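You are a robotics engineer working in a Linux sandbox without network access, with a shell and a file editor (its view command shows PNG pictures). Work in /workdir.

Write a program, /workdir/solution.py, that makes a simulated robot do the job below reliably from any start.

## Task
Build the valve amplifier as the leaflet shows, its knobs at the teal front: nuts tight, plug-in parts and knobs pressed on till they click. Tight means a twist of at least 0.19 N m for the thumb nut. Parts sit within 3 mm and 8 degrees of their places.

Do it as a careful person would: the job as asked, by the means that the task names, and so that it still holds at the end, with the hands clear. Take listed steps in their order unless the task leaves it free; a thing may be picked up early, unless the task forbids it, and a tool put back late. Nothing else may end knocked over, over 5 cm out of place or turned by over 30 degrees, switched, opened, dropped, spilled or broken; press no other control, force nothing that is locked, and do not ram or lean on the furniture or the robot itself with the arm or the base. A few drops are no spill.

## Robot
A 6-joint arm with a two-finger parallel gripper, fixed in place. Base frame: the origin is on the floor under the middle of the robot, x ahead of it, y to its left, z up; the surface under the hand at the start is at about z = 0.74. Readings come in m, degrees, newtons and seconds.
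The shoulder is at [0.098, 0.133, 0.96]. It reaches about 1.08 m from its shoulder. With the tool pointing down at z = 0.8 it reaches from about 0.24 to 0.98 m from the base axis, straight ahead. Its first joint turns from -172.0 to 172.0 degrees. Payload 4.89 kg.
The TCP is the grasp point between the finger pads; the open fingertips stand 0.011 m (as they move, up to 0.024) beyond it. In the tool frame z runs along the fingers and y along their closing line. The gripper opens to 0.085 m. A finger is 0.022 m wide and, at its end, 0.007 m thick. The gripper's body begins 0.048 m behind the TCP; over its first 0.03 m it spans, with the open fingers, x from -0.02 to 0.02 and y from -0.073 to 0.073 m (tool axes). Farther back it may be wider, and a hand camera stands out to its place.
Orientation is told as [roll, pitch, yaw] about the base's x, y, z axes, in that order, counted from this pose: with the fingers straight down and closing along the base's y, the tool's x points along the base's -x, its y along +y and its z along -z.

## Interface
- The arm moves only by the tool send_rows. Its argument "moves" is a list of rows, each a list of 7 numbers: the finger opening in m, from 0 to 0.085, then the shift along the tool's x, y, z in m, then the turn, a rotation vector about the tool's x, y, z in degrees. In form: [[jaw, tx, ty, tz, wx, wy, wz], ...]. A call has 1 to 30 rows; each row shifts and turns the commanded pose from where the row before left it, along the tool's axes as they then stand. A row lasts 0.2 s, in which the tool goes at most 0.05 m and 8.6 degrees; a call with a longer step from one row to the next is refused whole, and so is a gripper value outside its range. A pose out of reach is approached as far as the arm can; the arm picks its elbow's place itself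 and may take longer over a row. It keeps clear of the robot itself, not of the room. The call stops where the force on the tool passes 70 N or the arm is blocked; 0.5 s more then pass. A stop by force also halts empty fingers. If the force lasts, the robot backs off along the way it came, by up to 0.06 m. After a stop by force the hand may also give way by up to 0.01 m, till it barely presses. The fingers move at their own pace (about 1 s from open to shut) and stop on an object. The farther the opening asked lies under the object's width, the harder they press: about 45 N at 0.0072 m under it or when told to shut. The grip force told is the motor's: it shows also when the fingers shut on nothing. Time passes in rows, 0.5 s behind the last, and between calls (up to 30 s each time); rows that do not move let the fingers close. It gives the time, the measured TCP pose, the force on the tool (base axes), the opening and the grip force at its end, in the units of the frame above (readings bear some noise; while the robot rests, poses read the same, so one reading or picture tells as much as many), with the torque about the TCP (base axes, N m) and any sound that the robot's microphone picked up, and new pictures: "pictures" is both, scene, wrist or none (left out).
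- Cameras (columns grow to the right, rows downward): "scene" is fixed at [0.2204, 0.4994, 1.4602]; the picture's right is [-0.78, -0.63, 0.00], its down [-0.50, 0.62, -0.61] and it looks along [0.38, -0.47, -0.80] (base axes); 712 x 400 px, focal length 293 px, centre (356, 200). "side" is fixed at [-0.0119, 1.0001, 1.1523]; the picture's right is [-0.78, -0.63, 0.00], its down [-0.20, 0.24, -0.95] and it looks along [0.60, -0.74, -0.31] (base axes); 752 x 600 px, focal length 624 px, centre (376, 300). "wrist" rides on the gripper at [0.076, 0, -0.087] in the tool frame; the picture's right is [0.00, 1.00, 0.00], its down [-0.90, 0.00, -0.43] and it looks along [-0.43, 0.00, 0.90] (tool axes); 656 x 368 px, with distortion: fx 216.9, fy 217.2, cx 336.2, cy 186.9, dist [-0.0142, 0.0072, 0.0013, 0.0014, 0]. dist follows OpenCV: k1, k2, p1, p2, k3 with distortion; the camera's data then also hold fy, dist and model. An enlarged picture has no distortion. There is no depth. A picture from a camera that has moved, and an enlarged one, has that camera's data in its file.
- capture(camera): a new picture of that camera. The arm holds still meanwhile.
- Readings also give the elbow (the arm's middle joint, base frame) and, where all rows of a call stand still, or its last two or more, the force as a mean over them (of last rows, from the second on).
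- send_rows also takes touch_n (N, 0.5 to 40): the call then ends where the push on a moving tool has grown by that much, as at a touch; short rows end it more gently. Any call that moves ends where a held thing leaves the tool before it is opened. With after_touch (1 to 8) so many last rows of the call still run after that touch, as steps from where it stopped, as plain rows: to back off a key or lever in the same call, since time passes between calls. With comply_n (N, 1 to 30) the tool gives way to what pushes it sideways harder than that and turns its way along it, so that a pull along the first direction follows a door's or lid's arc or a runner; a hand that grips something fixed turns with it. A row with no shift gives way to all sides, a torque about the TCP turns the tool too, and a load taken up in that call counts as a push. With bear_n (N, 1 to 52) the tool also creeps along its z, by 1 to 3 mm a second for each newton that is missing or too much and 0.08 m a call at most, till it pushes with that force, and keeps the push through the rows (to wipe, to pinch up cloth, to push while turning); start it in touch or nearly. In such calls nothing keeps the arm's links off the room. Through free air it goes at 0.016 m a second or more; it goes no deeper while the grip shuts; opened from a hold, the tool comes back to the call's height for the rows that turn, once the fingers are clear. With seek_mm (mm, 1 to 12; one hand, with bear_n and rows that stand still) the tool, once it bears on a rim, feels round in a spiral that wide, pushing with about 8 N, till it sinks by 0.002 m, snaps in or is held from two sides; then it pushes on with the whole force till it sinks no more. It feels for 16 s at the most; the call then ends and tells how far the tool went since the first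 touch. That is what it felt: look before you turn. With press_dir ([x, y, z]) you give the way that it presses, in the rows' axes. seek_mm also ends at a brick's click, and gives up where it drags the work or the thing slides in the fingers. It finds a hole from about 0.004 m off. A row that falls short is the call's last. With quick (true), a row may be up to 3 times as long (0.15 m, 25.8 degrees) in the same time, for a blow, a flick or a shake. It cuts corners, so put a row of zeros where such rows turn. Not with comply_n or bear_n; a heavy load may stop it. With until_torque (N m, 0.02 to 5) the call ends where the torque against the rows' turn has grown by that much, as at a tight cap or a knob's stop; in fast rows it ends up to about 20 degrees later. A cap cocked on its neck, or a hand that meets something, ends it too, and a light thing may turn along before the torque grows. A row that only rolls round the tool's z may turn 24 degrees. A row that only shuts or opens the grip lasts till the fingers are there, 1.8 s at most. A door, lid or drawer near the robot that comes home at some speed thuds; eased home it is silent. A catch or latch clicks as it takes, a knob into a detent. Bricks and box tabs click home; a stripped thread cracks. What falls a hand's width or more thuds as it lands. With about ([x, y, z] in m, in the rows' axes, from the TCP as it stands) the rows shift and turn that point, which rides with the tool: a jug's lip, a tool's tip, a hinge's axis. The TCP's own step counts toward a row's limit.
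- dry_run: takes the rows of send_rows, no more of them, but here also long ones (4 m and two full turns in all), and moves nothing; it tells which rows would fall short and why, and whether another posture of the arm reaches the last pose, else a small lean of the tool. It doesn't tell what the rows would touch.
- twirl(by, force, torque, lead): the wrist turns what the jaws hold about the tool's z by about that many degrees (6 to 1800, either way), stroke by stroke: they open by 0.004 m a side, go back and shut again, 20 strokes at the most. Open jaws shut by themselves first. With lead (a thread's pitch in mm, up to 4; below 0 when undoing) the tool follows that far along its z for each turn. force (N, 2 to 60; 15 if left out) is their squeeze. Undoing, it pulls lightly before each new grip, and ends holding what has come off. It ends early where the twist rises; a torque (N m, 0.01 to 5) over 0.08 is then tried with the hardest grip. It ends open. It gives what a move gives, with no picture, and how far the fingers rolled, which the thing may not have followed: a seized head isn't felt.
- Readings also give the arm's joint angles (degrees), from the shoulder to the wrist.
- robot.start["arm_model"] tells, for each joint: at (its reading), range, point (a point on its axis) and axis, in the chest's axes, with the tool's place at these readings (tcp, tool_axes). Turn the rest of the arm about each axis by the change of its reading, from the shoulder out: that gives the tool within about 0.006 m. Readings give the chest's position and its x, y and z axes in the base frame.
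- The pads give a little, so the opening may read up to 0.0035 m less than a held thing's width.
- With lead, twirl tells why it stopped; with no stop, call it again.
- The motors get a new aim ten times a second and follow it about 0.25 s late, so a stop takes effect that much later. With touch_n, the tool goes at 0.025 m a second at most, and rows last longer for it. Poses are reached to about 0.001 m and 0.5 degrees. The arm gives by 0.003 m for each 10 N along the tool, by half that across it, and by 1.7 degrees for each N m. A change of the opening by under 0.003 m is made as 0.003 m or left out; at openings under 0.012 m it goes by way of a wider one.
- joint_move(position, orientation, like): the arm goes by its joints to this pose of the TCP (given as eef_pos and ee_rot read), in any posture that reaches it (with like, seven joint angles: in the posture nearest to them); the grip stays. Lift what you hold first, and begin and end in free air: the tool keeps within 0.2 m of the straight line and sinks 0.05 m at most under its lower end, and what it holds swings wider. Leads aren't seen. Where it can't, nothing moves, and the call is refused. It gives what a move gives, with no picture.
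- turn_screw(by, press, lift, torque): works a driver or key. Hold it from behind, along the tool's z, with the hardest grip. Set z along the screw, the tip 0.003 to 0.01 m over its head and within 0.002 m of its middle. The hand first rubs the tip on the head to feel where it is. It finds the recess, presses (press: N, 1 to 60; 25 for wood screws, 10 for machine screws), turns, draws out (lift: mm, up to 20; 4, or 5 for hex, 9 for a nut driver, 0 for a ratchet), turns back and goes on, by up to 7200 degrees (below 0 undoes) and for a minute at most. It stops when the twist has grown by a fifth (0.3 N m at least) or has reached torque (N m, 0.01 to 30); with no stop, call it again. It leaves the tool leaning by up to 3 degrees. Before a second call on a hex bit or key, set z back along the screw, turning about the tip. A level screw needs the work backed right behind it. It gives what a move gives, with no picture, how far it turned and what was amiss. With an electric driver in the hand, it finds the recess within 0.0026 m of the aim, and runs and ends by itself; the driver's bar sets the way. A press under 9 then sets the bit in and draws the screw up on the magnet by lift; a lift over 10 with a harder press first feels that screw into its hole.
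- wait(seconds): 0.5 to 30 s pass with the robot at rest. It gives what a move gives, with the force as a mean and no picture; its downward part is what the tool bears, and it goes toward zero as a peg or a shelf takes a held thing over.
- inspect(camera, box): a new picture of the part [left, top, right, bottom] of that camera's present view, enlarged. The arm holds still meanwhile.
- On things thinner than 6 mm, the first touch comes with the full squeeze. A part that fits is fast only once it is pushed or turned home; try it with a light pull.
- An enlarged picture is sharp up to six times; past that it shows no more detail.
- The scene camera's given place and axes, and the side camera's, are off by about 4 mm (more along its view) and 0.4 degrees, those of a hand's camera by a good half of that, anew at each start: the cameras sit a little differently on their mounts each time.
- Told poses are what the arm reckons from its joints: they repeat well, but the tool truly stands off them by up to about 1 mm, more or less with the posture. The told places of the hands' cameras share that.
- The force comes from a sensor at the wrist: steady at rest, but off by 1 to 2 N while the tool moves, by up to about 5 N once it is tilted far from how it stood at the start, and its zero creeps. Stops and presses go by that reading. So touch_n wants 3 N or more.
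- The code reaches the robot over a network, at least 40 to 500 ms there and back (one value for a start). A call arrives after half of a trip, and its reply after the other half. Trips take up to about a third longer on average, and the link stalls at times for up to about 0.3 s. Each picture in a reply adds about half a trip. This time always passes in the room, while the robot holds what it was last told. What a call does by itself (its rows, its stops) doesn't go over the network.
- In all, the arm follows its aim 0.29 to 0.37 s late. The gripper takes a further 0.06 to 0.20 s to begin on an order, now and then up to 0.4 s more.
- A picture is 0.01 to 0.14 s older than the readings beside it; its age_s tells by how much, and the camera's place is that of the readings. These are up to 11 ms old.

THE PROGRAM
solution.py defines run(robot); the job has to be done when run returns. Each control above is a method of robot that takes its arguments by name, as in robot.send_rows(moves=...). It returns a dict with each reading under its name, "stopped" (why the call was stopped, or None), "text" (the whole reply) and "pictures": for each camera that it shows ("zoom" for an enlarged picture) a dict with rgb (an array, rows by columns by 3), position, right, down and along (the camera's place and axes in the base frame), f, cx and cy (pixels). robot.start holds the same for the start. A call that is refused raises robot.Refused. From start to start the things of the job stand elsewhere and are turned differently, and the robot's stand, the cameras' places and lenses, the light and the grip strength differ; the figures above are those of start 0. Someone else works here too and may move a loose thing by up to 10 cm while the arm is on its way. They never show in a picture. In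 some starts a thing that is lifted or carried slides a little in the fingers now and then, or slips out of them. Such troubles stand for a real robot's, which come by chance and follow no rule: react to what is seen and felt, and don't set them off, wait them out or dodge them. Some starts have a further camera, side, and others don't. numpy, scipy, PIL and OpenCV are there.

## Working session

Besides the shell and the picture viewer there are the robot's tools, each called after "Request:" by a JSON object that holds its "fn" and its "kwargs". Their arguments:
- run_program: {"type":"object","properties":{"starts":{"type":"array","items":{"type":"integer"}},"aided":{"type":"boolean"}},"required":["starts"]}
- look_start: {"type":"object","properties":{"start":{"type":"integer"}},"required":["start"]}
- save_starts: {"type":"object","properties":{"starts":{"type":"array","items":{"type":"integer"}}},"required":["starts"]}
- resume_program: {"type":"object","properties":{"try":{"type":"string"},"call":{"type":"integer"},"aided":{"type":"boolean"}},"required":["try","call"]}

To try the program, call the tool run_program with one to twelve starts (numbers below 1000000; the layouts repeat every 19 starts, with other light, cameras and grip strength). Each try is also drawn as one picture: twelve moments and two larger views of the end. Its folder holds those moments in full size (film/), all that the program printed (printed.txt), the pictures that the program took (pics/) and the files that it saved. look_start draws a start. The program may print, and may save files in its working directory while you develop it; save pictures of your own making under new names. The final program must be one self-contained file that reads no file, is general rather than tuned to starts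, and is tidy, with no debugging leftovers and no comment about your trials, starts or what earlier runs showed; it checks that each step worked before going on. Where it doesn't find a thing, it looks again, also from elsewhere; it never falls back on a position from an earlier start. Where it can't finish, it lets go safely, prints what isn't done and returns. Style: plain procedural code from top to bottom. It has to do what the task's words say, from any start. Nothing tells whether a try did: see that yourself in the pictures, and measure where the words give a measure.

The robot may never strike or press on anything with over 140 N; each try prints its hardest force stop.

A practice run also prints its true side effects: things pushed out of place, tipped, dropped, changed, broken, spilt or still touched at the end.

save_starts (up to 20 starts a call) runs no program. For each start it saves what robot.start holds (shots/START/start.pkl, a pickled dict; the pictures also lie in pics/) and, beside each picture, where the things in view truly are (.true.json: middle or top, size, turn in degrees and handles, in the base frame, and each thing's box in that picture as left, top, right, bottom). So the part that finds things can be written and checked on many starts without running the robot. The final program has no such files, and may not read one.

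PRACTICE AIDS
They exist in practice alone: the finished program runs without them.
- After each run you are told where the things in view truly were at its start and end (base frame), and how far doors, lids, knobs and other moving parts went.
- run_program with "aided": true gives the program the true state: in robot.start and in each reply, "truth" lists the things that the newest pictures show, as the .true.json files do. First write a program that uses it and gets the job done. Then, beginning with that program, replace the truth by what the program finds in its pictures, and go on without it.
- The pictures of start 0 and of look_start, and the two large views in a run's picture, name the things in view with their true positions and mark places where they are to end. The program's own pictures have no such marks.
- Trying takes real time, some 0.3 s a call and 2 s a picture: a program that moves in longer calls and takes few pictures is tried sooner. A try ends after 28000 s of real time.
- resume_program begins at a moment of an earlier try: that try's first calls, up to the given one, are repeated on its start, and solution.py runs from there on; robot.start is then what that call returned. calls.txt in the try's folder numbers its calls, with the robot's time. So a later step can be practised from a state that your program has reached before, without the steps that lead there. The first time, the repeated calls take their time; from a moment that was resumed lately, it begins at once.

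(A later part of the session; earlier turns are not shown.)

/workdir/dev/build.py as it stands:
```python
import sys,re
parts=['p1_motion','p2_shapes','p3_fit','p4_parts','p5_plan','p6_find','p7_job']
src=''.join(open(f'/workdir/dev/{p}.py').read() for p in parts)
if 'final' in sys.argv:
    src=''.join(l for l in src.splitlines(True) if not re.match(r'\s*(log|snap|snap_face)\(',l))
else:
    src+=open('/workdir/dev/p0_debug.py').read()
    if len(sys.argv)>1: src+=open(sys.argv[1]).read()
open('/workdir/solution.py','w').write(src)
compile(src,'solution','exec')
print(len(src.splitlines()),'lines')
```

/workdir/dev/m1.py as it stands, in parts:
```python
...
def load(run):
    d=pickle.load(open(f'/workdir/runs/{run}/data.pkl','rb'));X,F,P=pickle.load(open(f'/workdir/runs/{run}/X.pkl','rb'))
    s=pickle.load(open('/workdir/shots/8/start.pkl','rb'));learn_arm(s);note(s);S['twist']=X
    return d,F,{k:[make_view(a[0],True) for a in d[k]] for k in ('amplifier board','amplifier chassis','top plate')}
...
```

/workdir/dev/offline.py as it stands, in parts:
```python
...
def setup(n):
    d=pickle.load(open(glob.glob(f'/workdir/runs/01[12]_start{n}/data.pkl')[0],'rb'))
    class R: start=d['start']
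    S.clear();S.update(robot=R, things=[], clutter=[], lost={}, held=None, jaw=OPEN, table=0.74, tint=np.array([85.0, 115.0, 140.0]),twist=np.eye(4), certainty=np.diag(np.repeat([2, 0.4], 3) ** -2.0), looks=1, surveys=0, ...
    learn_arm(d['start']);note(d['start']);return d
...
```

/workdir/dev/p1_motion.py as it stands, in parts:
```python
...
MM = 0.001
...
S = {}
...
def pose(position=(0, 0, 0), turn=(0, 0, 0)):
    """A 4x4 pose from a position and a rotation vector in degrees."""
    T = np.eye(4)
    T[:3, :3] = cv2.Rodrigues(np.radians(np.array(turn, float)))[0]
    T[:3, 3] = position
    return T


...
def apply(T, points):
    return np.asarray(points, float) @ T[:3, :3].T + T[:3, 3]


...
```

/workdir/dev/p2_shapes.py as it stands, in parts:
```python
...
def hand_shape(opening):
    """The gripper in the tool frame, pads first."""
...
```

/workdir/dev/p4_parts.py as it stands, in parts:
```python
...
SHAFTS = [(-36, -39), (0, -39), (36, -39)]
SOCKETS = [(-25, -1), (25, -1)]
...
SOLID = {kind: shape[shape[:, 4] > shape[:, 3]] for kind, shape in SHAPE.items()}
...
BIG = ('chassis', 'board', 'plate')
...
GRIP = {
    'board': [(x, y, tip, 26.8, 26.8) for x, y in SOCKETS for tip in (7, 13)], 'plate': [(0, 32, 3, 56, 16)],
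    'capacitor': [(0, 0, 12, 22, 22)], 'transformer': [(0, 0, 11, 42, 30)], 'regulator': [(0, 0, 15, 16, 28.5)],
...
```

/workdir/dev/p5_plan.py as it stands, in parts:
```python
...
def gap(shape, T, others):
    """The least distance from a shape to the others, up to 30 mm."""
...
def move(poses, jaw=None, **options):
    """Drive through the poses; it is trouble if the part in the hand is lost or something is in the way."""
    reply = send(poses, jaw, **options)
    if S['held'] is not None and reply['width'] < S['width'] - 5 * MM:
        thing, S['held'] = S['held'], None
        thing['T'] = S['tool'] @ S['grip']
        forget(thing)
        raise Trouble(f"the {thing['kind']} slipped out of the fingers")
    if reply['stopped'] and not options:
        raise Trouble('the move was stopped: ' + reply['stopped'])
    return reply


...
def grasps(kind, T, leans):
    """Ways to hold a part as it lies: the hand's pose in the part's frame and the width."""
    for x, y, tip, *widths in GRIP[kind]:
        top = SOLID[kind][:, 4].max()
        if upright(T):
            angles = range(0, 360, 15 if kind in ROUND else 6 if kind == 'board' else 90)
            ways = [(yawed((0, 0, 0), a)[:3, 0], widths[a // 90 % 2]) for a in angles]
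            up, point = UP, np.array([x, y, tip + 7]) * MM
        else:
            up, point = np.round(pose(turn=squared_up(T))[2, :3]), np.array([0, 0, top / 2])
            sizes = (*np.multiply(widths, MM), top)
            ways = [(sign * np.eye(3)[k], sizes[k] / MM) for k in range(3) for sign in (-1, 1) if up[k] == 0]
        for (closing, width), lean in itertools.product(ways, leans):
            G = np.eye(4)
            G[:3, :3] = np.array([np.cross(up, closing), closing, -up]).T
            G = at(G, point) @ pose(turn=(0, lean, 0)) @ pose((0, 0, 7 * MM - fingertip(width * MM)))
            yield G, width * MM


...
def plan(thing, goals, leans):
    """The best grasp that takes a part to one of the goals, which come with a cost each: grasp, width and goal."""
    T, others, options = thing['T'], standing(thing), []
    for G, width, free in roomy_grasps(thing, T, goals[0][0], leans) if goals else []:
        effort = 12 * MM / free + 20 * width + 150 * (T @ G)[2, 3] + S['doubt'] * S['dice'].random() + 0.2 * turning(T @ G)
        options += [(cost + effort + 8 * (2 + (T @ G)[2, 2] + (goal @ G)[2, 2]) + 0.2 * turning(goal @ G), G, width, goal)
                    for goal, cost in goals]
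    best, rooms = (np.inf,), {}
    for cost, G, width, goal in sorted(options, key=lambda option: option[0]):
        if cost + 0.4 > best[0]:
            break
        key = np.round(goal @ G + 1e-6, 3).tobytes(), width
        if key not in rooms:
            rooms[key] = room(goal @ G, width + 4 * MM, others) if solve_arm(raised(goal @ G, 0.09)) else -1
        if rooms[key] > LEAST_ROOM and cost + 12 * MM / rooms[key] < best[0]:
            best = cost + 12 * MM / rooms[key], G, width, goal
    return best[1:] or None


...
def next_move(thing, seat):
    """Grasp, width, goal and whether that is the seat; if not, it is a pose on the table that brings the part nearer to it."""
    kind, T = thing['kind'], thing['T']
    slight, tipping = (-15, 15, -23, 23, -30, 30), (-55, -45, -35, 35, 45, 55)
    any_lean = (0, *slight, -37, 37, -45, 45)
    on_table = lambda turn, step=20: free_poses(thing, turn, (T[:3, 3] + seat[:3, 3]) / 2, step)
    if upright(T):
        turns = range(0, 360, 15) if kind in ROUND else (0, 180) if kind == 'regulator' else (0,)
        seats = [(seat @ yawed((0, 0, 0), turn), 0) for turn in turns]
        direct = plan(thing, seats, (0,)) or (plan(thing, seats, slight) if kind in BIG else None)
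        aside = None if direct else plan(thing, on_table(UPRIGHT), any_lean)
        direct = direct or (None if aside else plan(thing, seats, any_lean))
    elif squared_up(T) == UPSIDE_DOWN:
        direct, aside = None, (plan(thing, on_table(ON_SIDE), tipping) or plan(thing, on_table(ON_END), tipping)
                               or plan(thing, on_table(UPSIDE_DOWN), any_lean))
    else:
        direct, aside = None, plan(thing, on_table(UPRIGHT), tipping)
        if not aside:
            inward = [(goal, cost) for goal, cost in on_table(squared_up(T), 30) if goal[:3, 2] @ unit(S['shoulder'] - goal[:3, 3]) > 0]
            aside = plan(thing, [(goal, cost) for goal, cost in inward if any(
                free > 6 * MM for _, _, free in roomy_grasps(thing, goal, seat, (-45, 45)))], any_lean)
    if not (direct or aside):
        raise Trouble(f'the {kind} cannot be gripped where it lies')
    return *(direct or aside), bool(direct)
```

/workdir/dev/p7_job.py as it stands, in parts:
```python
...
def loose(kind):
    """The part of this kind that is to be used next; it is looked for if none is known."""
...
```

```bash
cd /workdir; python3 - <<'E'
p=open('dev/p5_plan.py').read()
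p=p.replace("direct = plan(thing, seats, (0,)) or (plan(thing, seats, slight) if kind in BIG else None)","direct = plan(thing, seats, (0, *slight) if kind in BIG else (0,))")
p=p.replace("6 if kind == 'board' else 90","10 if kind == 'board' else 90")
p=p.replace("150 * (T @ G)[2, 3]","200 * (T @ G)[2, 3]")
p=p.replace("reply['width'] < S['width'] - 5 * MM","reply['width'] < max(S['width'] - 5 * MM, S['width'] / 3)")
open('dev/p5_plan.py','w').write(p)
p=open('dev/p4_parts.py').read()
p=p.replace("[(x, y, tip, 26.8, 26.8) for x, y in SOCKETS for tip in (7, 13)], ","[(x, y, tip, 26.8, 26.8) for x, y in SOCKETS for tip in (7, 12)] + [(*SHAFTS[k], 27, 6, 6) for k in (0, 2)],\n    ")
open('dev/p4_parts.py','w').write(p)
E
python3 dev/build.py; cat > /tmp/a.py <<'E'
__name__='x'
exec(open('/workdir/dev/offline.py').read())
for n in range(int(sys.argv[1]),19,2):
    setup(n);S.update(pickle.load(open(f'/tmp/sv{n}.pkl','rb')))
    th=loose('board');ch=loose('chassis');seat=ch['T']@pose((0,0,.025));s=str(n)
    for i in range(3):
        T=th['T'];t=time.time()
        try: G,w,goal,direct=next_move(th,seat)
        except Trouble as e: s+=' FAIL';break
        s+=f" | lean {np.degrees(np.arccos(min(1,-G[2,2]))):.0f} z{apply(G,(0,0,.017))[2]*1000:.0f} own {gap(hand_shape(w+.01),T@G,[(SOLID['board'],T)])*1000:.1f} t{time.time()-t:.0f}"
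        th['T']=goal
        if direct: break
    print(s)
E
export OMP_NUM_THREADS=1; (python3 /tmp/a.py 0 & python3 /tmp/a.py 1; wait) 2>&1 | sort -n | tr '\n' ';'
```

```text
1477 lines
0 | lean 15 z14 own 3.8 t1;1 | lean 23 z34 own 5.0 t0;2 | lean 0 z14 own 4.2 t3;3 | lean 0 z14 own 3.4 t4;4 | lean 0 z14 own 4.2 t3;5 | lean 0 z14 own 4.2 t3;6 | lean 15 z14 own 3.8 t2;7 | lean 15 z14 own 3.8 t1;8 | lean 0 z14 own 4.2 t3;9 | lean 15 z14 own 3.8 t1;10 | lean 23 z34 own 5.0 t0;11 | lean 0 z14 own 4.2 t3;12 | lean 0 z14 own 4.2 t2;13 | lean 23 z19 own 4.2 t0;14 | lean 23 z19 own 4.7 t1;15 | lean 15 z14 own 2.6 t1;16 | lean 0 z14 own 4.2 t3;17 | lean 15 z14 own 3.8 t1;18 | lean 0 z14 own 4.2 t2;
```

Request:
{"fn": "run_program", "kwargs": {"starts": [27,20,23,33]}}

```text
start 27: the program ran to its end; ended at 1532 s after 522 calls; force stops 0; side effects: none; picture: runs/021_start27/film.png
truly, at the start (base frame, m): amplifier chassis middle [0.556, 0.29, 0.776], turned -90.0 degrees; amplifier board middle [0.722, 0.46, 0.78], turned -85.0 degrees; top plate middle [0.735, 0.254, 0.764], turned -90.0 degrees; spacer sleeve middle [0.649, 0.319, 0.757], turned 2.0 degrees; spacer sleeve middle [0.511, 0.167, 0.757], turned -176.0 degrees; spacer sleeve middle [0.451, 0.364, 0.757], turned -145.0 degrees; spacer sleeve middle [0.458, 0.193, 0.757], turned -23.0 degrees; transformer middle [0.58, 0.532, 0.754], turned -85.0 degrees; speaker relay middle [0.329, 0.439, 0.75], turned -174.0 degrees; finned regulator middle [0.496, 0.62, 0.748], turned -142.0 degrees; can capacitor middle [0.643, 0.616, 0.751], turned 54.0 degrees; can capacitor middle [0.427, 0.421, 0.751], turned -41.0 degrees; radio valve middle [0.692, 0.069, 0.779], turned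 -95.0 degrees; radio valve middle [0.687, 0.016, 0.779], turned -95.0 degrees; control knob middle [0.607, 0.427, 0.748], turned -88.0 degrees; control knob middle [0.552, 0.468, 0.748], turned -69.0 degrees
truly, at the end (base frame, m): amplifier chassis middle [0.556, 0.29, 0.776], turned -90.0 degrees; amplifier board middle [0.558, 0.289, 0.789], turned -89.0 degrees; top plate middle [0.558, 0.289, 0.809], turned -89.0 degrees; spacer sleeve middle [0.51, 0.208, 0.782], turned 33.0 degrees; spacer sleeve middle [0.605, 0.371, 0.782], turned 125.0 degrees; spacer sleeve middle [0.509, 0.371, 0.782], turned 175.0 degrees; spacer sleeve middle [0.607, 0.209, 0.782], turned -83.0 degrees; transformer middle [0.595, 0.29, 0.779], turned -89.0 degrees; speaker relay middle [0.548, 0.354, 0.778], turned -89.0 degrees; finned regulator middle [0.55, 0.224, 0.78], turned 90.0 degrees; can capacitor middle [0.591, 0.24, 0.78], turned -28.0 degrees; can capacitor middle [0.59, 0.34, 0.78], turned -136.0 degrees; radio valve middle [0.556, 0.314, 0.802], turned -164.0 degrees; radio valve middle [0.557, 0.264, 0.802], turned -59.0 degrees; control knob middle [0.518, 0.325, 0.812], turned -120.0 degrees; control knob middle [0.519, 0.253, 0.812], turned -52.0 degrees
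valve: the valve does not go home
The amplifier is built.

start 20: the program ran to its end; ended at 1585 s after 574 calls; force stops 0; side effects: none; picture: runs/021_start20/film.png
truly, at the start (base frame, m): amplifier chassis middle [0.552, -0.476, 0.776], turned 4.0 degrees; amplifier board middle [0.781, -0.766, 0.78], turned 170.0 degrees; top plate middle [0.481, -0.766, 0.764], turned -179.0 degrees; spacer sleeve middle [0.29, -0.851, 0.757], turned 4.0 degrees; spacer sleeve middle [0.607, -0.672, 0.757], turned 116.0 degrees; spacer sleeve middle [0.292, -0.666, 0.757], turned 150.0 degrees; spacer sleeve middle [0.459, -0.598, 0.757], turned 20.0 degrees; transformer middle [0.853, -0.615, 0.754], turned 137.0 degrees; speaker relay middle [0.492, -0.665, 0.75], turned 94.0 degrees; finned regulator middle [0.804, -0.538, 0.748], turned 137.0 degrees; can capacitor middle [0.529, -0.582, 0.751], turned -23.0 degrees; can capacitor middle [0.401, -0.485, 0.751], turned -129.0 degrees; radio valve middle [0.321, -0.793, 0.779], turned 150.0 degrees; radio valve middle [0.274, -0.765, 0.779], turned 150.0 degrees; control knob middle [0.594, -0.585, 0.748], turned 169.0 degrees; control knob middle [0.695, -0.628, 0.748], turned 75.0 degrees
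truly, at the end (base frame, m): amplifier chassis middle [0.552, -0.476, 0.776], turned 4.0 degrees; amplifier board middle [0.552, -0.474, 0.789], turned 4.0 degrees; top plate middle [0.553, -0.476, 0.809], turned 4.0 degrees; spacer sleeve middle [0.63, -0.422, 0.782], turned 98.0 degrees; spacer sleeve middle [0.636, -0.518, 0.782], turned 161.0 degrees; spacer sleeve middle [0.468, -0.433, 0.782], turned -148.0 degrees; spacer sleeve middle [0.474, -0.528, 0.782], turned -50.0 degrees; transformer middle [0.549, -0.438, 0.779], turned 4.0 degrees; speaker relay middle [0.487, -0.488, 0.778], turned 4.0 degrees; finned regulator middle [0.617, -0.479, 0.779], turned 4.0 degrees; can capacitor middle [0.5, -0.445, 0.78], turned 123.0 degrees; can capacitor middle [0.599, -0.438, 0.78], turned 49.0 degrees; radio valve middle [0.321, -0.793, 0.779], turned 150.0 degrees; radio valve middle [0.274, -0.765, 0.779], turned 150.0 degrees; control knob middle [0.594, -0.585, 0.748], turned 169.0 degrees; control knob middle [0.695, -0.628, 0.748], turned 75.0 degrees
transformer: the transformer is not where it was
relay: the place on the table is taken
there is no place for the relay
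there is no place for the relay
there is no place for the relay
relay: the relay is not where it was
nut: the nut did not run down tight
nut: the nut is not where it was
nut: the nut is not where it was
nut: the nut is not where it was
nut: the nut is not where it was
nut: the nut is not where it was
nut: the nut is not where it was
nut: the nut is not where it was
Not done: nut, valve, valve, knob, knob, knob

start 23: the program ran to its end; ended at 576 s after 290 calls; force stops 0; side effects: none; picture: runs/021_start23/film.png
truly, at the start (base frame, m): amplifier chassis middle [0.486, 0.464, 0.776], turned -49.0 degrees; amplifier board middle [0.444, 0.742, 0.78], turned -43.0 degrees; top plate middle [0.607, 0.568, 0.764], turned -48.0 degrees; spacer sleeve middle [0.702, 0.399, 0.757], turned 156.0 degrees; spacer sleeve middle [0.683, 0.287, 0.757], turned -30.0 degrees; spacer sleeve middle [0.371, 0.364, 0.757], turned -62.0 degrees; spacer sleeve middle [0.647, 0.15, 0.757], turned 50.0 degrees; transformer middle [0.203, 0.729, 0.754], turned -131.0 degrees; speaker relay middle [0.157, 0.597, 0.75], turned -18.0 degrees; finned regulator middle [0.313, 0.663, 0.748], turned 79.0 degrees; can capacitor middle [0.196, 0.518, 0.751], turned -97.0 degrees; can capacitor middle [0.255, 0.361, 0.751], turned 125.0 degrees; radio valve middle [0.73, 0.436, 0.779], turned -33.0 degrees; radio valve middle [0.775, 0.407, 0.779], turned -33.0 degrees; control knob middle [0.249, 0.51, 0.748], turned -45.0 degrees; control knob middle [0.313, 0.464, 0.748], turned -22.0 degrees
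truly, at the end (base frame, m): amplifier chassis middle [0.486, 0.464, 0.776], turned -49.0 degrees; amplifier board middle [0.487, 0.466, 0.789], turned -49.0 degrees; top plate middle [0.607, 0.568, 0.764], turned -48.0 degrees; spacer sleeve middle [0.702, 0.399, 0.757], turned 156.0 degrees; spacer sleeve middle [0.683, 0.287, 0.757], turned -30.0 degrees; spacer sleeve middle [0.371, 0.364, 0.757], turned -62.0 degrees; spacer sleeve middle [0.647, 0.15, 0.757], turned 50.0 degrees; transformer middle [0.515, 0.49, 0.779], turned -49.0 degrees; speaker relay middle [0.157, 0.597, 0.75], turned -18.0 degrees; finned regulator middle [0.523, 0.411, 0.78], turned 131.0 degrees; can capacitor middle [0.545, 0.45, 0.78], turned -155.0 degrees; can capacitor middle [0.479, 0.525, 0.78], turned -100.0 degrees; radio valve middle [0.73, 0.436, 0.779], turned -33.0 degrees; radio valve middle [0.775, 0.407, 0.779], turned -33.0 degrees; control knob middle [0.249, 0.51, 0.748], turned -45.0 degrees; control knob middle [0.313, 0.464, 0.748], turned -22.0 degrees
regulator: the regulator is not where it was
relay: the relay is not where it was
relay: the relay is not where it was
relay: the relay is not where it was
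relay: the relay is not where it was
relay: the relay is not where it was
relay: the relay is not where it was
relay: the relay is not where it was
relay: the relay is not where it was
Not done: relay, sleeve, sleeve, sleeve, sleeve, plate, nut, nut, nut, nut, valve, valve, knob, knob, knob

start 33: the program ran to its end; ended at 1009 s after 520 calls; force stops 0; side effects: none; picture: runs/021_start33/film.png
truly, at the start (base frame, m): amplifier chassis middle [0.569, -0.491, 0.776], turned -163.0 degrees; amplifier board middle [0.75, -0.724, 0.776], turned 17.0 degrees; top plate middle [0.493, -0.785, 0.764], turned 179.0 degrees; spacer sleeve middle [0.491, -0.615, 0.757], turned -12.0 degrees; spacer sleeve middle [0.3, -0.638, 0.757], turned -106.0 degrees; spacer sleeve middle [0.25, -0.482, 0.757], turned 8.0 degrees; spacer sleeve middle [0.351, -0.767, 0.757], turned 82.0 degrees; transformer middle [0.515, -0.685, 0.754], turned 7.0 degrees; speaker relay middle [0.551, -0.617, 0.75], turned 105.0 degrees; finned regulator middle [0.851, -0.585, 0.748], turned -173.0 degrees; can capacitor middle [0.773, -0.525, 0.751], turned -14.0 degrees; can capacitor middle [0.745, -0.38, 0.751], turned 170.0 degrees; radio valve middle [0.293, -0.781, 0.779], turned 146.0 degrees; radio valve middle [0.248, -0.751, 0.779], turned 146.0 degrees; control knob middle [0.6, -0.661, 0.748], turned 153.0 degrees; control knob middle [0.654, -0.606, 0.748], turned -179.0 degrees
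truly, at the end (base frame, m): amplifier chassis middle [0.569, -0.491, 0.776], turned -163.0 degrees; amplifier board middle [0.57, -0.492, 0.789], turned -162.0 degrees; top plate middle [0.493, -0.785, 0.764], turned 179.0 degrees; spacer sleeve middle [0.491, -0.615, 0.757], turned -12.0 degrees; spacer sleeve middle [0.3, -0.638, 0.757], turned -106.0 degrees; spacer sleeve middle [0.25, -0.482, 0.757], turned 8.0 degrees; spacer sleeve middle [0.351, -0.767, 0.757], turned 82.0 degrees; transformer middle [0.581, -0.527, 0.779], turned -162.0 degrees; speaker relay middle [0.564, -0.327, 0.75], turned -120.0 degrees; finned regulator middle [0.505, -0.503, 0.78], turned -162.0 degrees; can capacitor middle [0.532, -0.539, 0.78], turned -69.0 degrees; can capacitor middle [0.627, -0.508, 0.78], turned 146.0 degrees; radio valve middle [0.293, -0.781, 0.779], turned 146.0 degrees; radio valve middle [0.248, -0.751, 0.779], turned 146.0 degrees; control knob middle [0.6, -0.661, 0.748], turned 153.0 degrees; control knob middle [0.654, -0.606, 0.748], turned -179.0 degrees
regulator: the regulator is not where it was
regulator: the regulator is not where it was
regulator: the regulator is not where it was
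regulator: the regulator is not where it was
relay: the relay is not where it was
relay: the relay is not where it was
relay: the relay is not where it was
relay: the relay is not where it was
relay: the relay is not where it was
relay: the relay is not where it was
relay: the relay is not where it was
relay: the relay is not where it was
Not done: relay, sleeve, sleeve, sleeve, sleeve, plate, nut, nut, nut, nut, valve, valve, knob, knob, knob
```

```bash
cd /workdir; ls runs | tail -20; wc -l dev/*.py
```

```text
012_start12
012_start13
012_start14
012_start15
012_start16
012_start17
012_start18
013_start8
014_start8
015_start8
016_start8
017_start8
018_start8
019_start27
019_start46
020_start27
021_start20
021_start23
021_start27
021_start33
    51 dev/ba.py
    11 dev/build.py
   171 dev/devlib.py
    30 dev/lib0.py
    35 dev/m1.py
    11 dev/m2.py
    14 dev/m3.py
    27 dev/mock.py
    13 dev/mont.py
    46 dev/offline.py
    21 dev/orth.py
    50 dev/p0_debug.py
   190 dev/p1_motion.py
    81 dev/p2_shapes.py
   116 dev/p3_fit.py
    72 dev/p4_parts.py
   291 dev/p5_plan.py
   227 dev/p6_find.py
   450 dev/p7_job.py
    14 dev/shp.py
    19 dev/survey_collect.py
    18 dev/sv.py
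  1958 total
```

```bash
cd /workdir; cat dev/p7_job.py
```

```text
# ---------------------------------------------------------------- taking stock

def mounted():
    """The chassis and all that is on it."""
    return [thing for thing in S['things'] if thing['seat'] is not None]


def top_deck():
    """The uppermost of chassis, board and plate in the assembly."""
    return max((thing for thing in mounted() if thing['kind'] in BIG), key=lambda thing: thing['seat'][2, 3])


def place_assembly(deck, T):
    """Take the deck's pose as the whole assembly's."""
    S['chassis'] = T @ inv(deck['seat'])
    for thing in mounted():
        thing['T'] = S['chassis'] @ thing['seat']


def locate_kit():
    """The middle of the kit, from the fixed camera and wide pictures of the hand's camera."""
    start, outward = S['robot'].start, heading(S['tool'][:3, 3] - S['shoulder'])
    views = [make_view(start['pictures']['scene'], False)]
    for turn in (0, -35, 35):
        place = apply(yawed((*S['shoulder'][:2], S['table']), outward + turn), (0.62, 0, 0.41))
        views.append(make_view(move(sweep(S['aim'], hand_pose(place, outward + turn, 15)), pictures='wrist')['pictures']['wrist'], True))
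        options = [candidates(kind, UPRIGHT, views, place, 1.0, S['table'] + 12 * MM, 4) for kind in BIG]
        groups = []
        for group in itertools.product(*options):
            places = np.array([T[:3, 3] for _, T in group])
            gaps = [np.linalg.norm(a - b) for a, b in itertools.combinations(places, 2)]
            if min(gaps) > 0.1 and max(gaps) < 0.7:
                groups.append((sum(match for match, _ in group), places.mean(0)))
        merit, centre = max(groups, key=lambda group: group[0], default=(0, place))
        if merit > 1.25:
            break
    log('kit', merit, centre)
    return np.r_[centre[:2], S['table']]


def take_tiles(places):
    """Pictures from high above, one for each bearing and radius."""
    views = []
    for bearing, radius in places:
        lean, ahead = (20, 0.2) if radius > 0.85 else (0, 0.06)
        eye = apply(yawed((*S['shoulder'][:2], S['table']), bearing), (radius - ahead, 0, 0.41))
        T = hand_pose((0, 0, 0), bearing, lean)
        way = route(S['aim'], at(T, eye - (T @ S['mount'])[:3, 3]))
        if way:
            move(way, OPEN)
            rows, columns = S['lens']['rgb'].shape[:2]
            corners = np.array([0.26 * columns, 0.055 * rows, 0.76 * columns, 0.555 * rows])
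            views.append(make_view(S['robot'].inspect(camera='wrist', box=corners.astype(int).tolist())['pictures']['zoom'], True))
    return views


def survey():
    """Look over the whole workplace and note anew where everything is."""
    centre, shift = S['centre'], (0, 0.35, -0.35)[S['surveys'] % 3]
    rings = ((0.38, 1), (0.58, 1.5), (0.78, 1.5), (0.98, 1))
    views = take_tiles([(heading(centre - S['shoulder']) + np.degrees((step + shift) * 0.3 / radius), radius)
                        for k, (radius, span) in enumerate(rings) for step in np.arange(-span, span + 0.1)[::(-1) ** k]])
    S['things'], S['surveys'], S['lost'] = mounted(), S['surveys'] + 1, {}
    if mounted():
        find_assembly(views, 0.3)
    search(BIG, views, centre, 0.6)
    big = [thing for thing in S['things'] if thing['kind'] in BIG]
    if not mounted() and big:
        centre = S['centre'] = np.r_[np.mean([thing['T'][:2, 3] for thing in big], 0), S['table']]
        for thing in big:
            slack = (5, 5, 0, 0, 0, 3) if thing['kind'] == 'chassis' else (5, 5, 4, 3, 3, 3)
            thing['T'] = fit(SHAPE[thing['kind']], thing['T'], showing(views, thing['T'][:3, 3], 6), slack, calibrate=True)[0]
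    S['clutter'] = find_leaflet(views, centre)
    search(COUNT, views, centre, 0.6, 1 if S['surveys'] == 1 else 3)
    search(COUNT, views, centre, 0.6)
    map_table(views, centre)
    S['clutter'] += [(SOLID['rest'], thing['T']) for thing in big if thing['seat'] is None and thing['kind'] != 'chassis'
                     and thing['T'][2, 3] > S['table'] + 6 * MM]


def find_assembly(views, half):
    deck = top_deck()
    floor = lowest(SOLID[deck['kind']], deck['T'])
    found = likely_poses(deck['kind'], [UPRIGHT], views, deck['T'][:3, 3], half, floor, [])
    log('assembly', [item[0] for item in found[:3]])
    if found and found[0][0] > 0.65:
        T = found[0][2]
        place_assembly(deck, yawed((*T[:2, 3], deck['T'][2, 3]), heading(T[:3, 0])))


def look_around(point):
    """Pictures from high above of what lies within some 0.2 m of a point."""
    bearing, radius = heading(point - S['shoulder']), np.linalg.norm((point - S['shoulder'])[:2])
    return take_tiles([(bearing + np.degrees(side / radius), np.clip(radius + out, 0.36, 1.0))
                       for side, out in ((-0.1, -0.08), (0.1, -0.08), (0.1, 0.08), (-0.1, 0.08))])


def study_assembly():
    """Measure the assembly from all sides; this also tells where the camera truly sits on the hand."""
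    deck = top_deck()
    kind = deck['kind']
    views = views_of(deck, ((-150, -10), (-80, 10), (0, -20), (0, 15), (80, 10), (150, -10)), 0.21)
    T = settle(kind, deck['T'], views, 5 * MM, standing(deck), kind == 'chassis')[0]
    before = S['twist'], S['certainty']
    for reach in (3 * MM, 1.5 * MM):
        S['certainty'] = np.linalg.inv(np.linalg.inv(before[1]) + np.diag(np.repeat([0.5, 0.1], 3) ** 2))
        T, score = fit(SHAPE[kind], T, views, (5, 5, 3, 0.3, 0.3, 3), reach, standing(deck), calibrate=True)
    log('study', kind, score, T, S['twist'], [mark_seen(kind, F, views) for F in flips(kind, T)])
    if score < 0.5:
        S['twist'], S['certainty'] = before
        find_assembly(look_around(T[:3, 3]), 0.25)
        raise Trouble('the assembly is not where it was')
    place_assembly(deck, yawed(T[:3, 3], heading(T[:3, 0])))
    S['table'], S['studied'] = S['chassis'][2, 3], kind


def loose(kind):
    """The part of this kind that is to be used next; it is looked for if none is known."""
    known = lambda: [thing for thing in S['things'] if thing['kind'] == kind and thing['seat'] is None]
    if kind in S['lost']:
        point = S['lost'].pop(kind)
        views = look_around(point)
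        if kind == 'valve':
            S['things'] = [thing for thing in S['things'] if thing['seat'] is not None or thing['kind'] not in ('holder', 'valve')]
        search(['holder', 'valve'] if kind == 'valve' else [kind], views, point, 0.3)
        if missing(kind) and mounted():
            search([kind], views, S['chassis'][:3, 3], 0.13, floor=top_deck()['seat'][2, 3] or 16 * MM)
        if missing(kind):
            survey()
    if not known():
        survey()
    if not known():
        raise Trouble(f'no {kind} is to be seen')
    return min(known(), key=lambda thing: (not upright(thing['T']) and kind == 'capacitor', np.linalg.norm(thing['T'][:3, 3] - S['tool'][:3, 3])))


# ---------------------------------------------------------------- telling which way round a part is

def confirm(thing, views, either_way=False):
    """Correct a loose part's pose from close views; it is trouble if the part isn't there."""
    kind, T = thing['kind'], thing['T']
    if kind == 'valve' and upright(T):
        T, score = fit(SHAPE[kind], T, views, (2, 2, 0, 0, 0, 0), 3 * MM, standing(thing))
    else:
        T, score = settle(kind, T, views, 4 * MM, standing(thing), either_way)
    points = outline(SOLID[kind][:1].tobytes())[0]
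    paint = share_of(PAINT[kind], apply(T, (points + points.mean(0)) / 2), views)
    log('confirm', kind, score, paint, (T - thing['T'])[:3, 3] / MM)
    snap(kind, views[0], [(SHAPE[kind], T)], standing(thing))
    if score < 0.5 or paint < 0.15:
        forget(thing)
        raise Trouble(f'the {kind} is not where it was')
    thing['T'] = T


def ink(kind, T, view):
    """The share of a part's top face that is print, and to which side of the face the print leans."""
    _, _, _, _, top, a, b = SOLID[kind][0]
    x, y = np.meshgrid(np.linspace(-0.72 * a, 0.72 * a, 70), np.linspace(-0.6 * b, 0.6 * b, 70))
    face = sample(view['smooth'], project(view, apply(T, np.stack([x, y, top + 0 * x], -1)))[0])[..., 0]
    paper = cv2.GaussianBlur(cv2.morphologyEx(face, cv2.MORPH_CLOSE, np.ones((15, 15))), (0, 0), 3)
    dark = np.clip((1 - face / paper - 0.04) / 0.12, 0, 1)
    snap_face(face)
    return dark.mean(), (dark * y).sum() / (dark.sum() + 1e-9)


def find_printed_face(thing):
    """The relay's top shows only by its print. Gives the pose, or None where too few faces can be seen."""
    middle = pose(outline(SOLID['relay'].tobytes())[1])
    point, unseen = middle_of('relay', thing['T']), []
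    options = [thing['T'] @ middle @ pose(turn=(quarter * 90, 0, 0)) @ inv(middle) for quarter in range(4)]
    for T in sorted(options, key=lambda T: -2 * T[2, 2] - T[:3, 2] @ unit(S['shoulder'] - point)):
        facing = heading(T[:3, 2])
        poses = [viewpoint(point, facing + off, lean, height, slant) for off in (0, -25, 25) for height in (0.15, 0.19)
                 for lean, slant in ((0, 45), (-15, 32), (15, 55))] + [viewpoint(point, facing + 180, 45, 0.17, 0)]
        if T[2, 2] > 0.7:
            view = views_of(thing, [(0, 0)], 0.17)[0]
        elif T[2, 2] > -0.7 and go_to_see(point, poses, standing(thing)):
            view = look_at(thing, 5 * MM)
        else:
            unseen.append(T)
            continue
        T, score = settle('relay', T, [view], 2 * MM, standing(thing))
        share = ink('relay', T, view)[0]
        log('relay face', score, share)
        snap('relayface', view, [(SHAPE['relay'], T)])
        if score > 0.5 and share > 0.03:
            return T
    return unseen[0] if len(unseen) == 1 else None


def identify(thing):
    """Look closely at a part to tell its top and its front."""
    kind = thing['kind']
    views = views_of(thing, [(0, 0)] if kind not in BIG else [(-60, 10), (60, 10)], 0.17 if kind not in BIG else 0.22)
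    confirm(thing, views, either_way=True)
    if kind == 'relay' and not (upright(thing['T']) and ink(kind, thing['T'], views[0])[0] > 0.03):
        T = find_printed_face(thing)
        if T is None:
            return
        thing['T'] = T
        views = views_of(thing, [(0, 0)], 0.17) if upright(T) else views
    if kind in ('relay', 'transformer') and upright(thing['T']):
        log('print', ink(kind, thing['T'], views[0]))
        thing['T'] = thing['T'] @ yawed((0, 0, 0), 0 if ink(kind, thing['T'], views[0])[1] > 0 else 180)
    thing['known'] = True


# ---------------------------------------------------------------- handling

def seen_in_hand(start, slack):
    """The held part's pose in the tool frame, as the camera sees it, and a score."""
    thing = S['held']
    thing['T'] = S['tool'] @ start
    view = look_at(thing, 8 * MM)
    pads = yawed(apply(view['tool'], (0, 0, 0.012)), heading(view['tool'][:3, 1]) - 90)
    T, score = fit(SHAPE[thing['kind']], view['tool'] @ start, [view], slack, 3 * MM, pivot=pads)
    snap('hand', view, [(SHAPE[thing['kind']], T)])
    return inv(view['tool']) @ T, score


def check_grip():
    """See whether the part has slid in the fingers, and allow for it."""
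    kind = S['held']['kind']
    leaning = S['tool'][2, 2] > -0.98
    seen, score = seen_in_hand(S['seen'], (3, 1, 3, 2, 4, 2) if kind in BIG else (1.5 if leaning else 0.3, 0.3, 4, 0.3, 3, 0.3))
    log('grip', kind, score, (middle_of(kind, seen) - middle_of(kind, S['seen'])) / MM, turn_of(seen @ inv(S['seen'])))
    if score > 0.45:
        S['grip'] = seen if kind in BIG else seen @ inv(S['seen']) @ S['grip']
        S['seen'] = seen
    S['held']['T'] = S['tool'] @ S['grip']


def pick(thing, G, width):
    """Grip a part as planned and lift it. Gives False if it lay elsewhere than the plan took it to."""
    kind, planned = thing['kind'], thing['T']
    travel(raised(planned @ G, 0.06), OPEN)
    confirm(thing, [look_at(thing)])
    grasp = thing['T'] @ G
    if np.linalg.norm((grasp - planned @ G)[:3, 3]) > 6 * MM or room(grasp, width + SPARE, standing(thing)) < 0:
        return False
    move(between(S['aim'], raised(grasp, 0.04)) + [raised(grasp, 0.04)] * 3, width + SPARE)
    if move(between(S['aim'], grasp), touch_n=6)['stopped'] and S['tool'][2, 3] > grasp[2, 3] + 2 * MM:
        forget(thing)
        raise Trouble(f'the fingers met something on the way to the {kind}')
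    reply = send([S['aim']], 0)
    log('shut', kind, reply['width'] / MM, width / MM, reply['grip_force'], reply['contact_force'])
    if not width - 4 * MM < reply['width'] < width + 2.5 * MM:
        send([S['aim']], width + SPARE)
        forget(thing)
        raise Trouble(f'the fingers did not close on the {kind}')
    miss = inv(grasp) @ S['tool']
    S['held'], S['width'], S['grip'] = thing, reply['width'], inv(G @ pose(miss[:3, 3] * (1, 0, 1), turn_of(miss) * (0, 1, 0)))
    S['seen'], score = seen_in_hand(S['grip'], (3, 1.5, 3, 1.5, 3, 1.5))
    log('held', score, (middle_of(kind, S['seen']) - middle_of(kind, S['grip'])) / MM, turn_of(S['seen'] @ inv(S['grip'])))
    move(between(S['aim'], raised(S['aim'], 0.04), 0.01))
    return True


def height_above(goal):
    return (middle_of(S['held']['kind'], S['tool'] @ S['grip']) - middle_of(S['held']['kind'], goal))[2]


def lower(goal, force=5):
    """Lower the held part straight down till it touches. Gives its height above the goal."""
    move(between(S['aim'], raised(S['aim'], -max(0, height_above(goal)) - 4 * MM), 2 * MM), touch_n=force)
    log('lower', height_above(goal) / MM, S['reply']['contact_force'], S['reply']['stopped'] is not None)
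    return height_above(goal)


def press(goal, force, **options):
    """Push the held part down with a force. Gives its height above the goal."""
    move([S['aim']] * 5, bear_n=force, press_dir=(-S['aim'][2, :3]).tolist(), **options)
    log('press', force, options, inv(goal) @ S['tool'] @ S['grip'], S['reply']['contact_force'], S['clicked'], S['reply']['stopped'])
    return height_above(goal)


def release(by):
    """Open the fingers and rise."""
    thing, S['held'] = S['held'], None
    thing['T'] = S['tool'] @ S['grip']
    send([S['aim']], S['width'] + by)
    move(between(S['aim'], raised(S['aim'], 0.06), 0.02))


def set_down(goal):
    """Put the held part on the table."""
    thing = S['held']
    travel(raised(goal, 0.025) @ inv(S['grip']))
    check_grip()
    move(between(S['aim'], raised(goal, 0.012) @ inv(S['grip'])))
    if lower(goal, 4) > 7 * MM:
        S['clutter'].append((SOLID[thing['kind']], goal))
        raise Trouble('the place on the table is taken')
    release(16 * MM)
    thing['T'], thing['known'] = at(goal, (*thing['T'][:2, 3], goal[2, 3])), False


def park():
    """Put the held part down somewhere, the way up that it is held."""
    thing = S['held']
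    now = S['tool'] @ S['grip']
    for goal, _ in sorted(free_poses(thing, squared_up(now), now[:3, 3]), key=lambda item: item[1] + np.linalg.norm(item[0] - now)):
        if room(goal @ inv(S['grip']), S['width'] + 16 * MM, standing(thing)) > MM and solve_arm(raised(goal @ inv(S['grip']), 0.09)):
            return set_down(goal)
    raise Trouble(f"there is no place for the {thing['kind']}")


def check_assembly(seat, hover):
    """With a part in the hand, see where the assembly now is; a large part is held aside for that."""
    deck, thing = top_deck(), S['held']
    if thing['kind'] in BIG:
        points = apply(deck['T'], outline(SOLID[deck['kind']].tobytes())[0][::4])
        options = [raised(hover @ pose((x, y, 0)), z) for x in (0, -0.06, 0.06) for y in (-0.17, -0.12, 0.12, 0.17) for z in (0.03, 0.08)]
        options = [T for T in options if room(T, S['width'], standing(thing)) > 0.01 and gap(SOLID[thing['kind']], T @ S['grip'], standing(thing)) > 0.01]
        lens = dict(S['lens'], centre=np.array([S['lens']['cx'], S['lens']['cy']]), on_hand=True, opening=S['width'])
        sight = lambda T: in_sight(dict(lens, told=T @ S['mount'], tool=T), points, [(SOLID[thing['kind']], T @ S['grip'])]).mean()
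        hover = max(options, key=sight, default=hover)
    travel(hover)
    thing['T'] = S['tool'] @ S['grip']
    view = look_at(deck)
    T, score = fit(SHAPE[deck['kind']], deck['T'], [view], (3, 3, 0, 0, 0, 2), others=standing(deck))
    shift = np.linalg.norm((T @ inv(deck['seat']) @ seat - S['chassis'] @ seat)[:3, 3])
    log('deck', score, inv(deck['T']) @ T)
    snap('deck', view, [(SHAPE[deck['kind']], T)], standing(deck))
    if score < 0.5 or shift > 3 * MM:
        S['studied'] = None
        raise Trouble('the assembly has moved')
    if thing['kind'] not in BIG:
        place_assembly(deck, T)


def tighten(nut, goal):
    """Run a nut down its stud till it is tight."""
    S['held'] = None
    for _ in range(3):
        reply = note(S['robot'].twirl(by=1440, force=15, torque=NUT_TORQUE, lead=1.0))
        S['aim'], S['jaw'] = S['tool'], reply['width']
        log('twirl', reply.get('fingers rolled'), reply['stopped'], S['tool'][2, 3], reply['ft_torque'])
        if reply['stopped']:
            break
    view = look(middle_of('nut', goal), 0.025)
    T, score = fit(SHAPE['nut'], goal, [view], (0.3, 0.3, 5, 1, 1, 0), 3 * MM)
    log('nut', score, inv(goal) @ T)
    snap('nut', view, [(SHAPE['nut'], T)])
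    move(between(S['aim'], raised(S['aim'], 0.06), 0.02))
    nut['T'] = T
    if score < 0.5 or T[2, 3] > goal[2, 3] + 1.5 * MM or 'torque' not in str(reply['stopped']):
        forget(nut)
        raise Trouble('the nut did not run down tight')


def insert(thing, seat):
    """Bring the held part over its seat and put it home."""
    kind = thing['kind']
    hover, entry = FITS[kind]
    check_assembly(seat, raised(S['chassis'] @ seat, hover * MM) @ inv(S['grip']))
    for attempt in range(3):
        goal = S['chassis'] @ seat
        travel(raised(goal, hover * MM) @ inv(S['grip']))
        check_grip()
        move(between(S['aim'], raised(goal, (hover - 5) * MM) @ inv(S['grip'])))
        S['clicked'] = False
        height = lower(goal)
        if kind in CLICKING and not S['clicked']:
            height = press(goal, 10)
        if height > entry * MM and not S['clicked']:
            press(goal, 10, seek_mm=3)
            height = height_above(goal) if kind in CLICKING else lower(goal)
        if kind in CLICKING and height < (entry + attempt) * MM and not S['clicked']:
            height = press(goal, 36)
        if S['clicked'] if kind in CLICKING else height < entry * MM:
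            break
        move(between(S['aim'], raised(S['aim'], hover * MM - height), 0.01))
    else:
        raise Trouble(f'the {kind} does not go home')
    if kind in CLICKING:
        move([S['aim']] * 3, bear_n=2)
    if kind == 'nut':
        tighten(thing, goal)
    else:
        release(12 * MM if kind in BIG else 6 * MM)
    thing['seat'], thing['T'] = seat, goal


# ---------------------------------------------------------------- the job

def advance(kind, seat):
    """Do the next thing that brings a part of this kind to its seat. Gives True once it is there."""
    if not mounted():
        chassis = loose('chassis')
        chassis['seat'], S['chassis'] = np.eye(4), chassis['T']
    if S['studied'] is None or S['studied'] == 'chassis' != top_deck()['kind']:
        study_assembly()
    thing = loose(kind)
    if not thing['known'] and (kind in MARKS or kind == 'relay'):
        identify(thing)
    G, width, goal, direct = next_move(thing, S['chassis'] @ seat)
    log('plan', kind, direct, G, goal)
    if not pick(thing, G, width):
        return False
    if direct:
        insert(thing, inv(S['chassis']) @ goal)
    else:
        set_down(goal)
    return direct


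def back_off():
    """Get the hand clear and empty after trouble."""
    for _ in range(3):
        try:
            send(between(S['aim'], raised(S['aim'], np.clip(0.12 - lowest(hand_shape(OPEN), S['aim']), 0.01, 0.08)), 0.015))
            return park() if S['held'] else None
        except Trouble as trouble:
            print(trouble)


def install(kind, seat):
    S['doubt'] = 0
    for _ in range(16):
        try:
            if advance(kind, seat):
                return True
        except (Trouble, S['robot'].Refused) as trouble:
            print(f'{kind}: {trouble}')
            log('trouble')
            S['doubt'] += 1
            back_off()
            if S['doubt'] > 7:
                break
    return False


def run(robot):
    S.clear()
    S.update(robot=robot, things=[], clutter=[], lost={}, held=None, jaw=OPEN, table=0.74, tint=np.array([85.0, 115.0, 140.0]),
             twist=np.eye(4), certainty=np.diag(np.repeat([2, 0.4], 3) ** -2.0), looks=1, surveys=0, studied=None,
             dice=np.random.default_rng(0))
    learn_arm(robot.start)
    note(robot.start)
    S['centre'] = locate_kit()
    steps = list(STEPS)
    while steps and install(steps[0][0], pose(np.array(steps[0][1:]) * MM)):
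        log('DONE', steps[0][0])
        steps.pop(0)
    send(between(S['aim'], raised(S['aim'], 0.1)))
    print('Not done: ' + ', '.join(step[0] for step in steps) if steps else 'The amplifier is built.')
```

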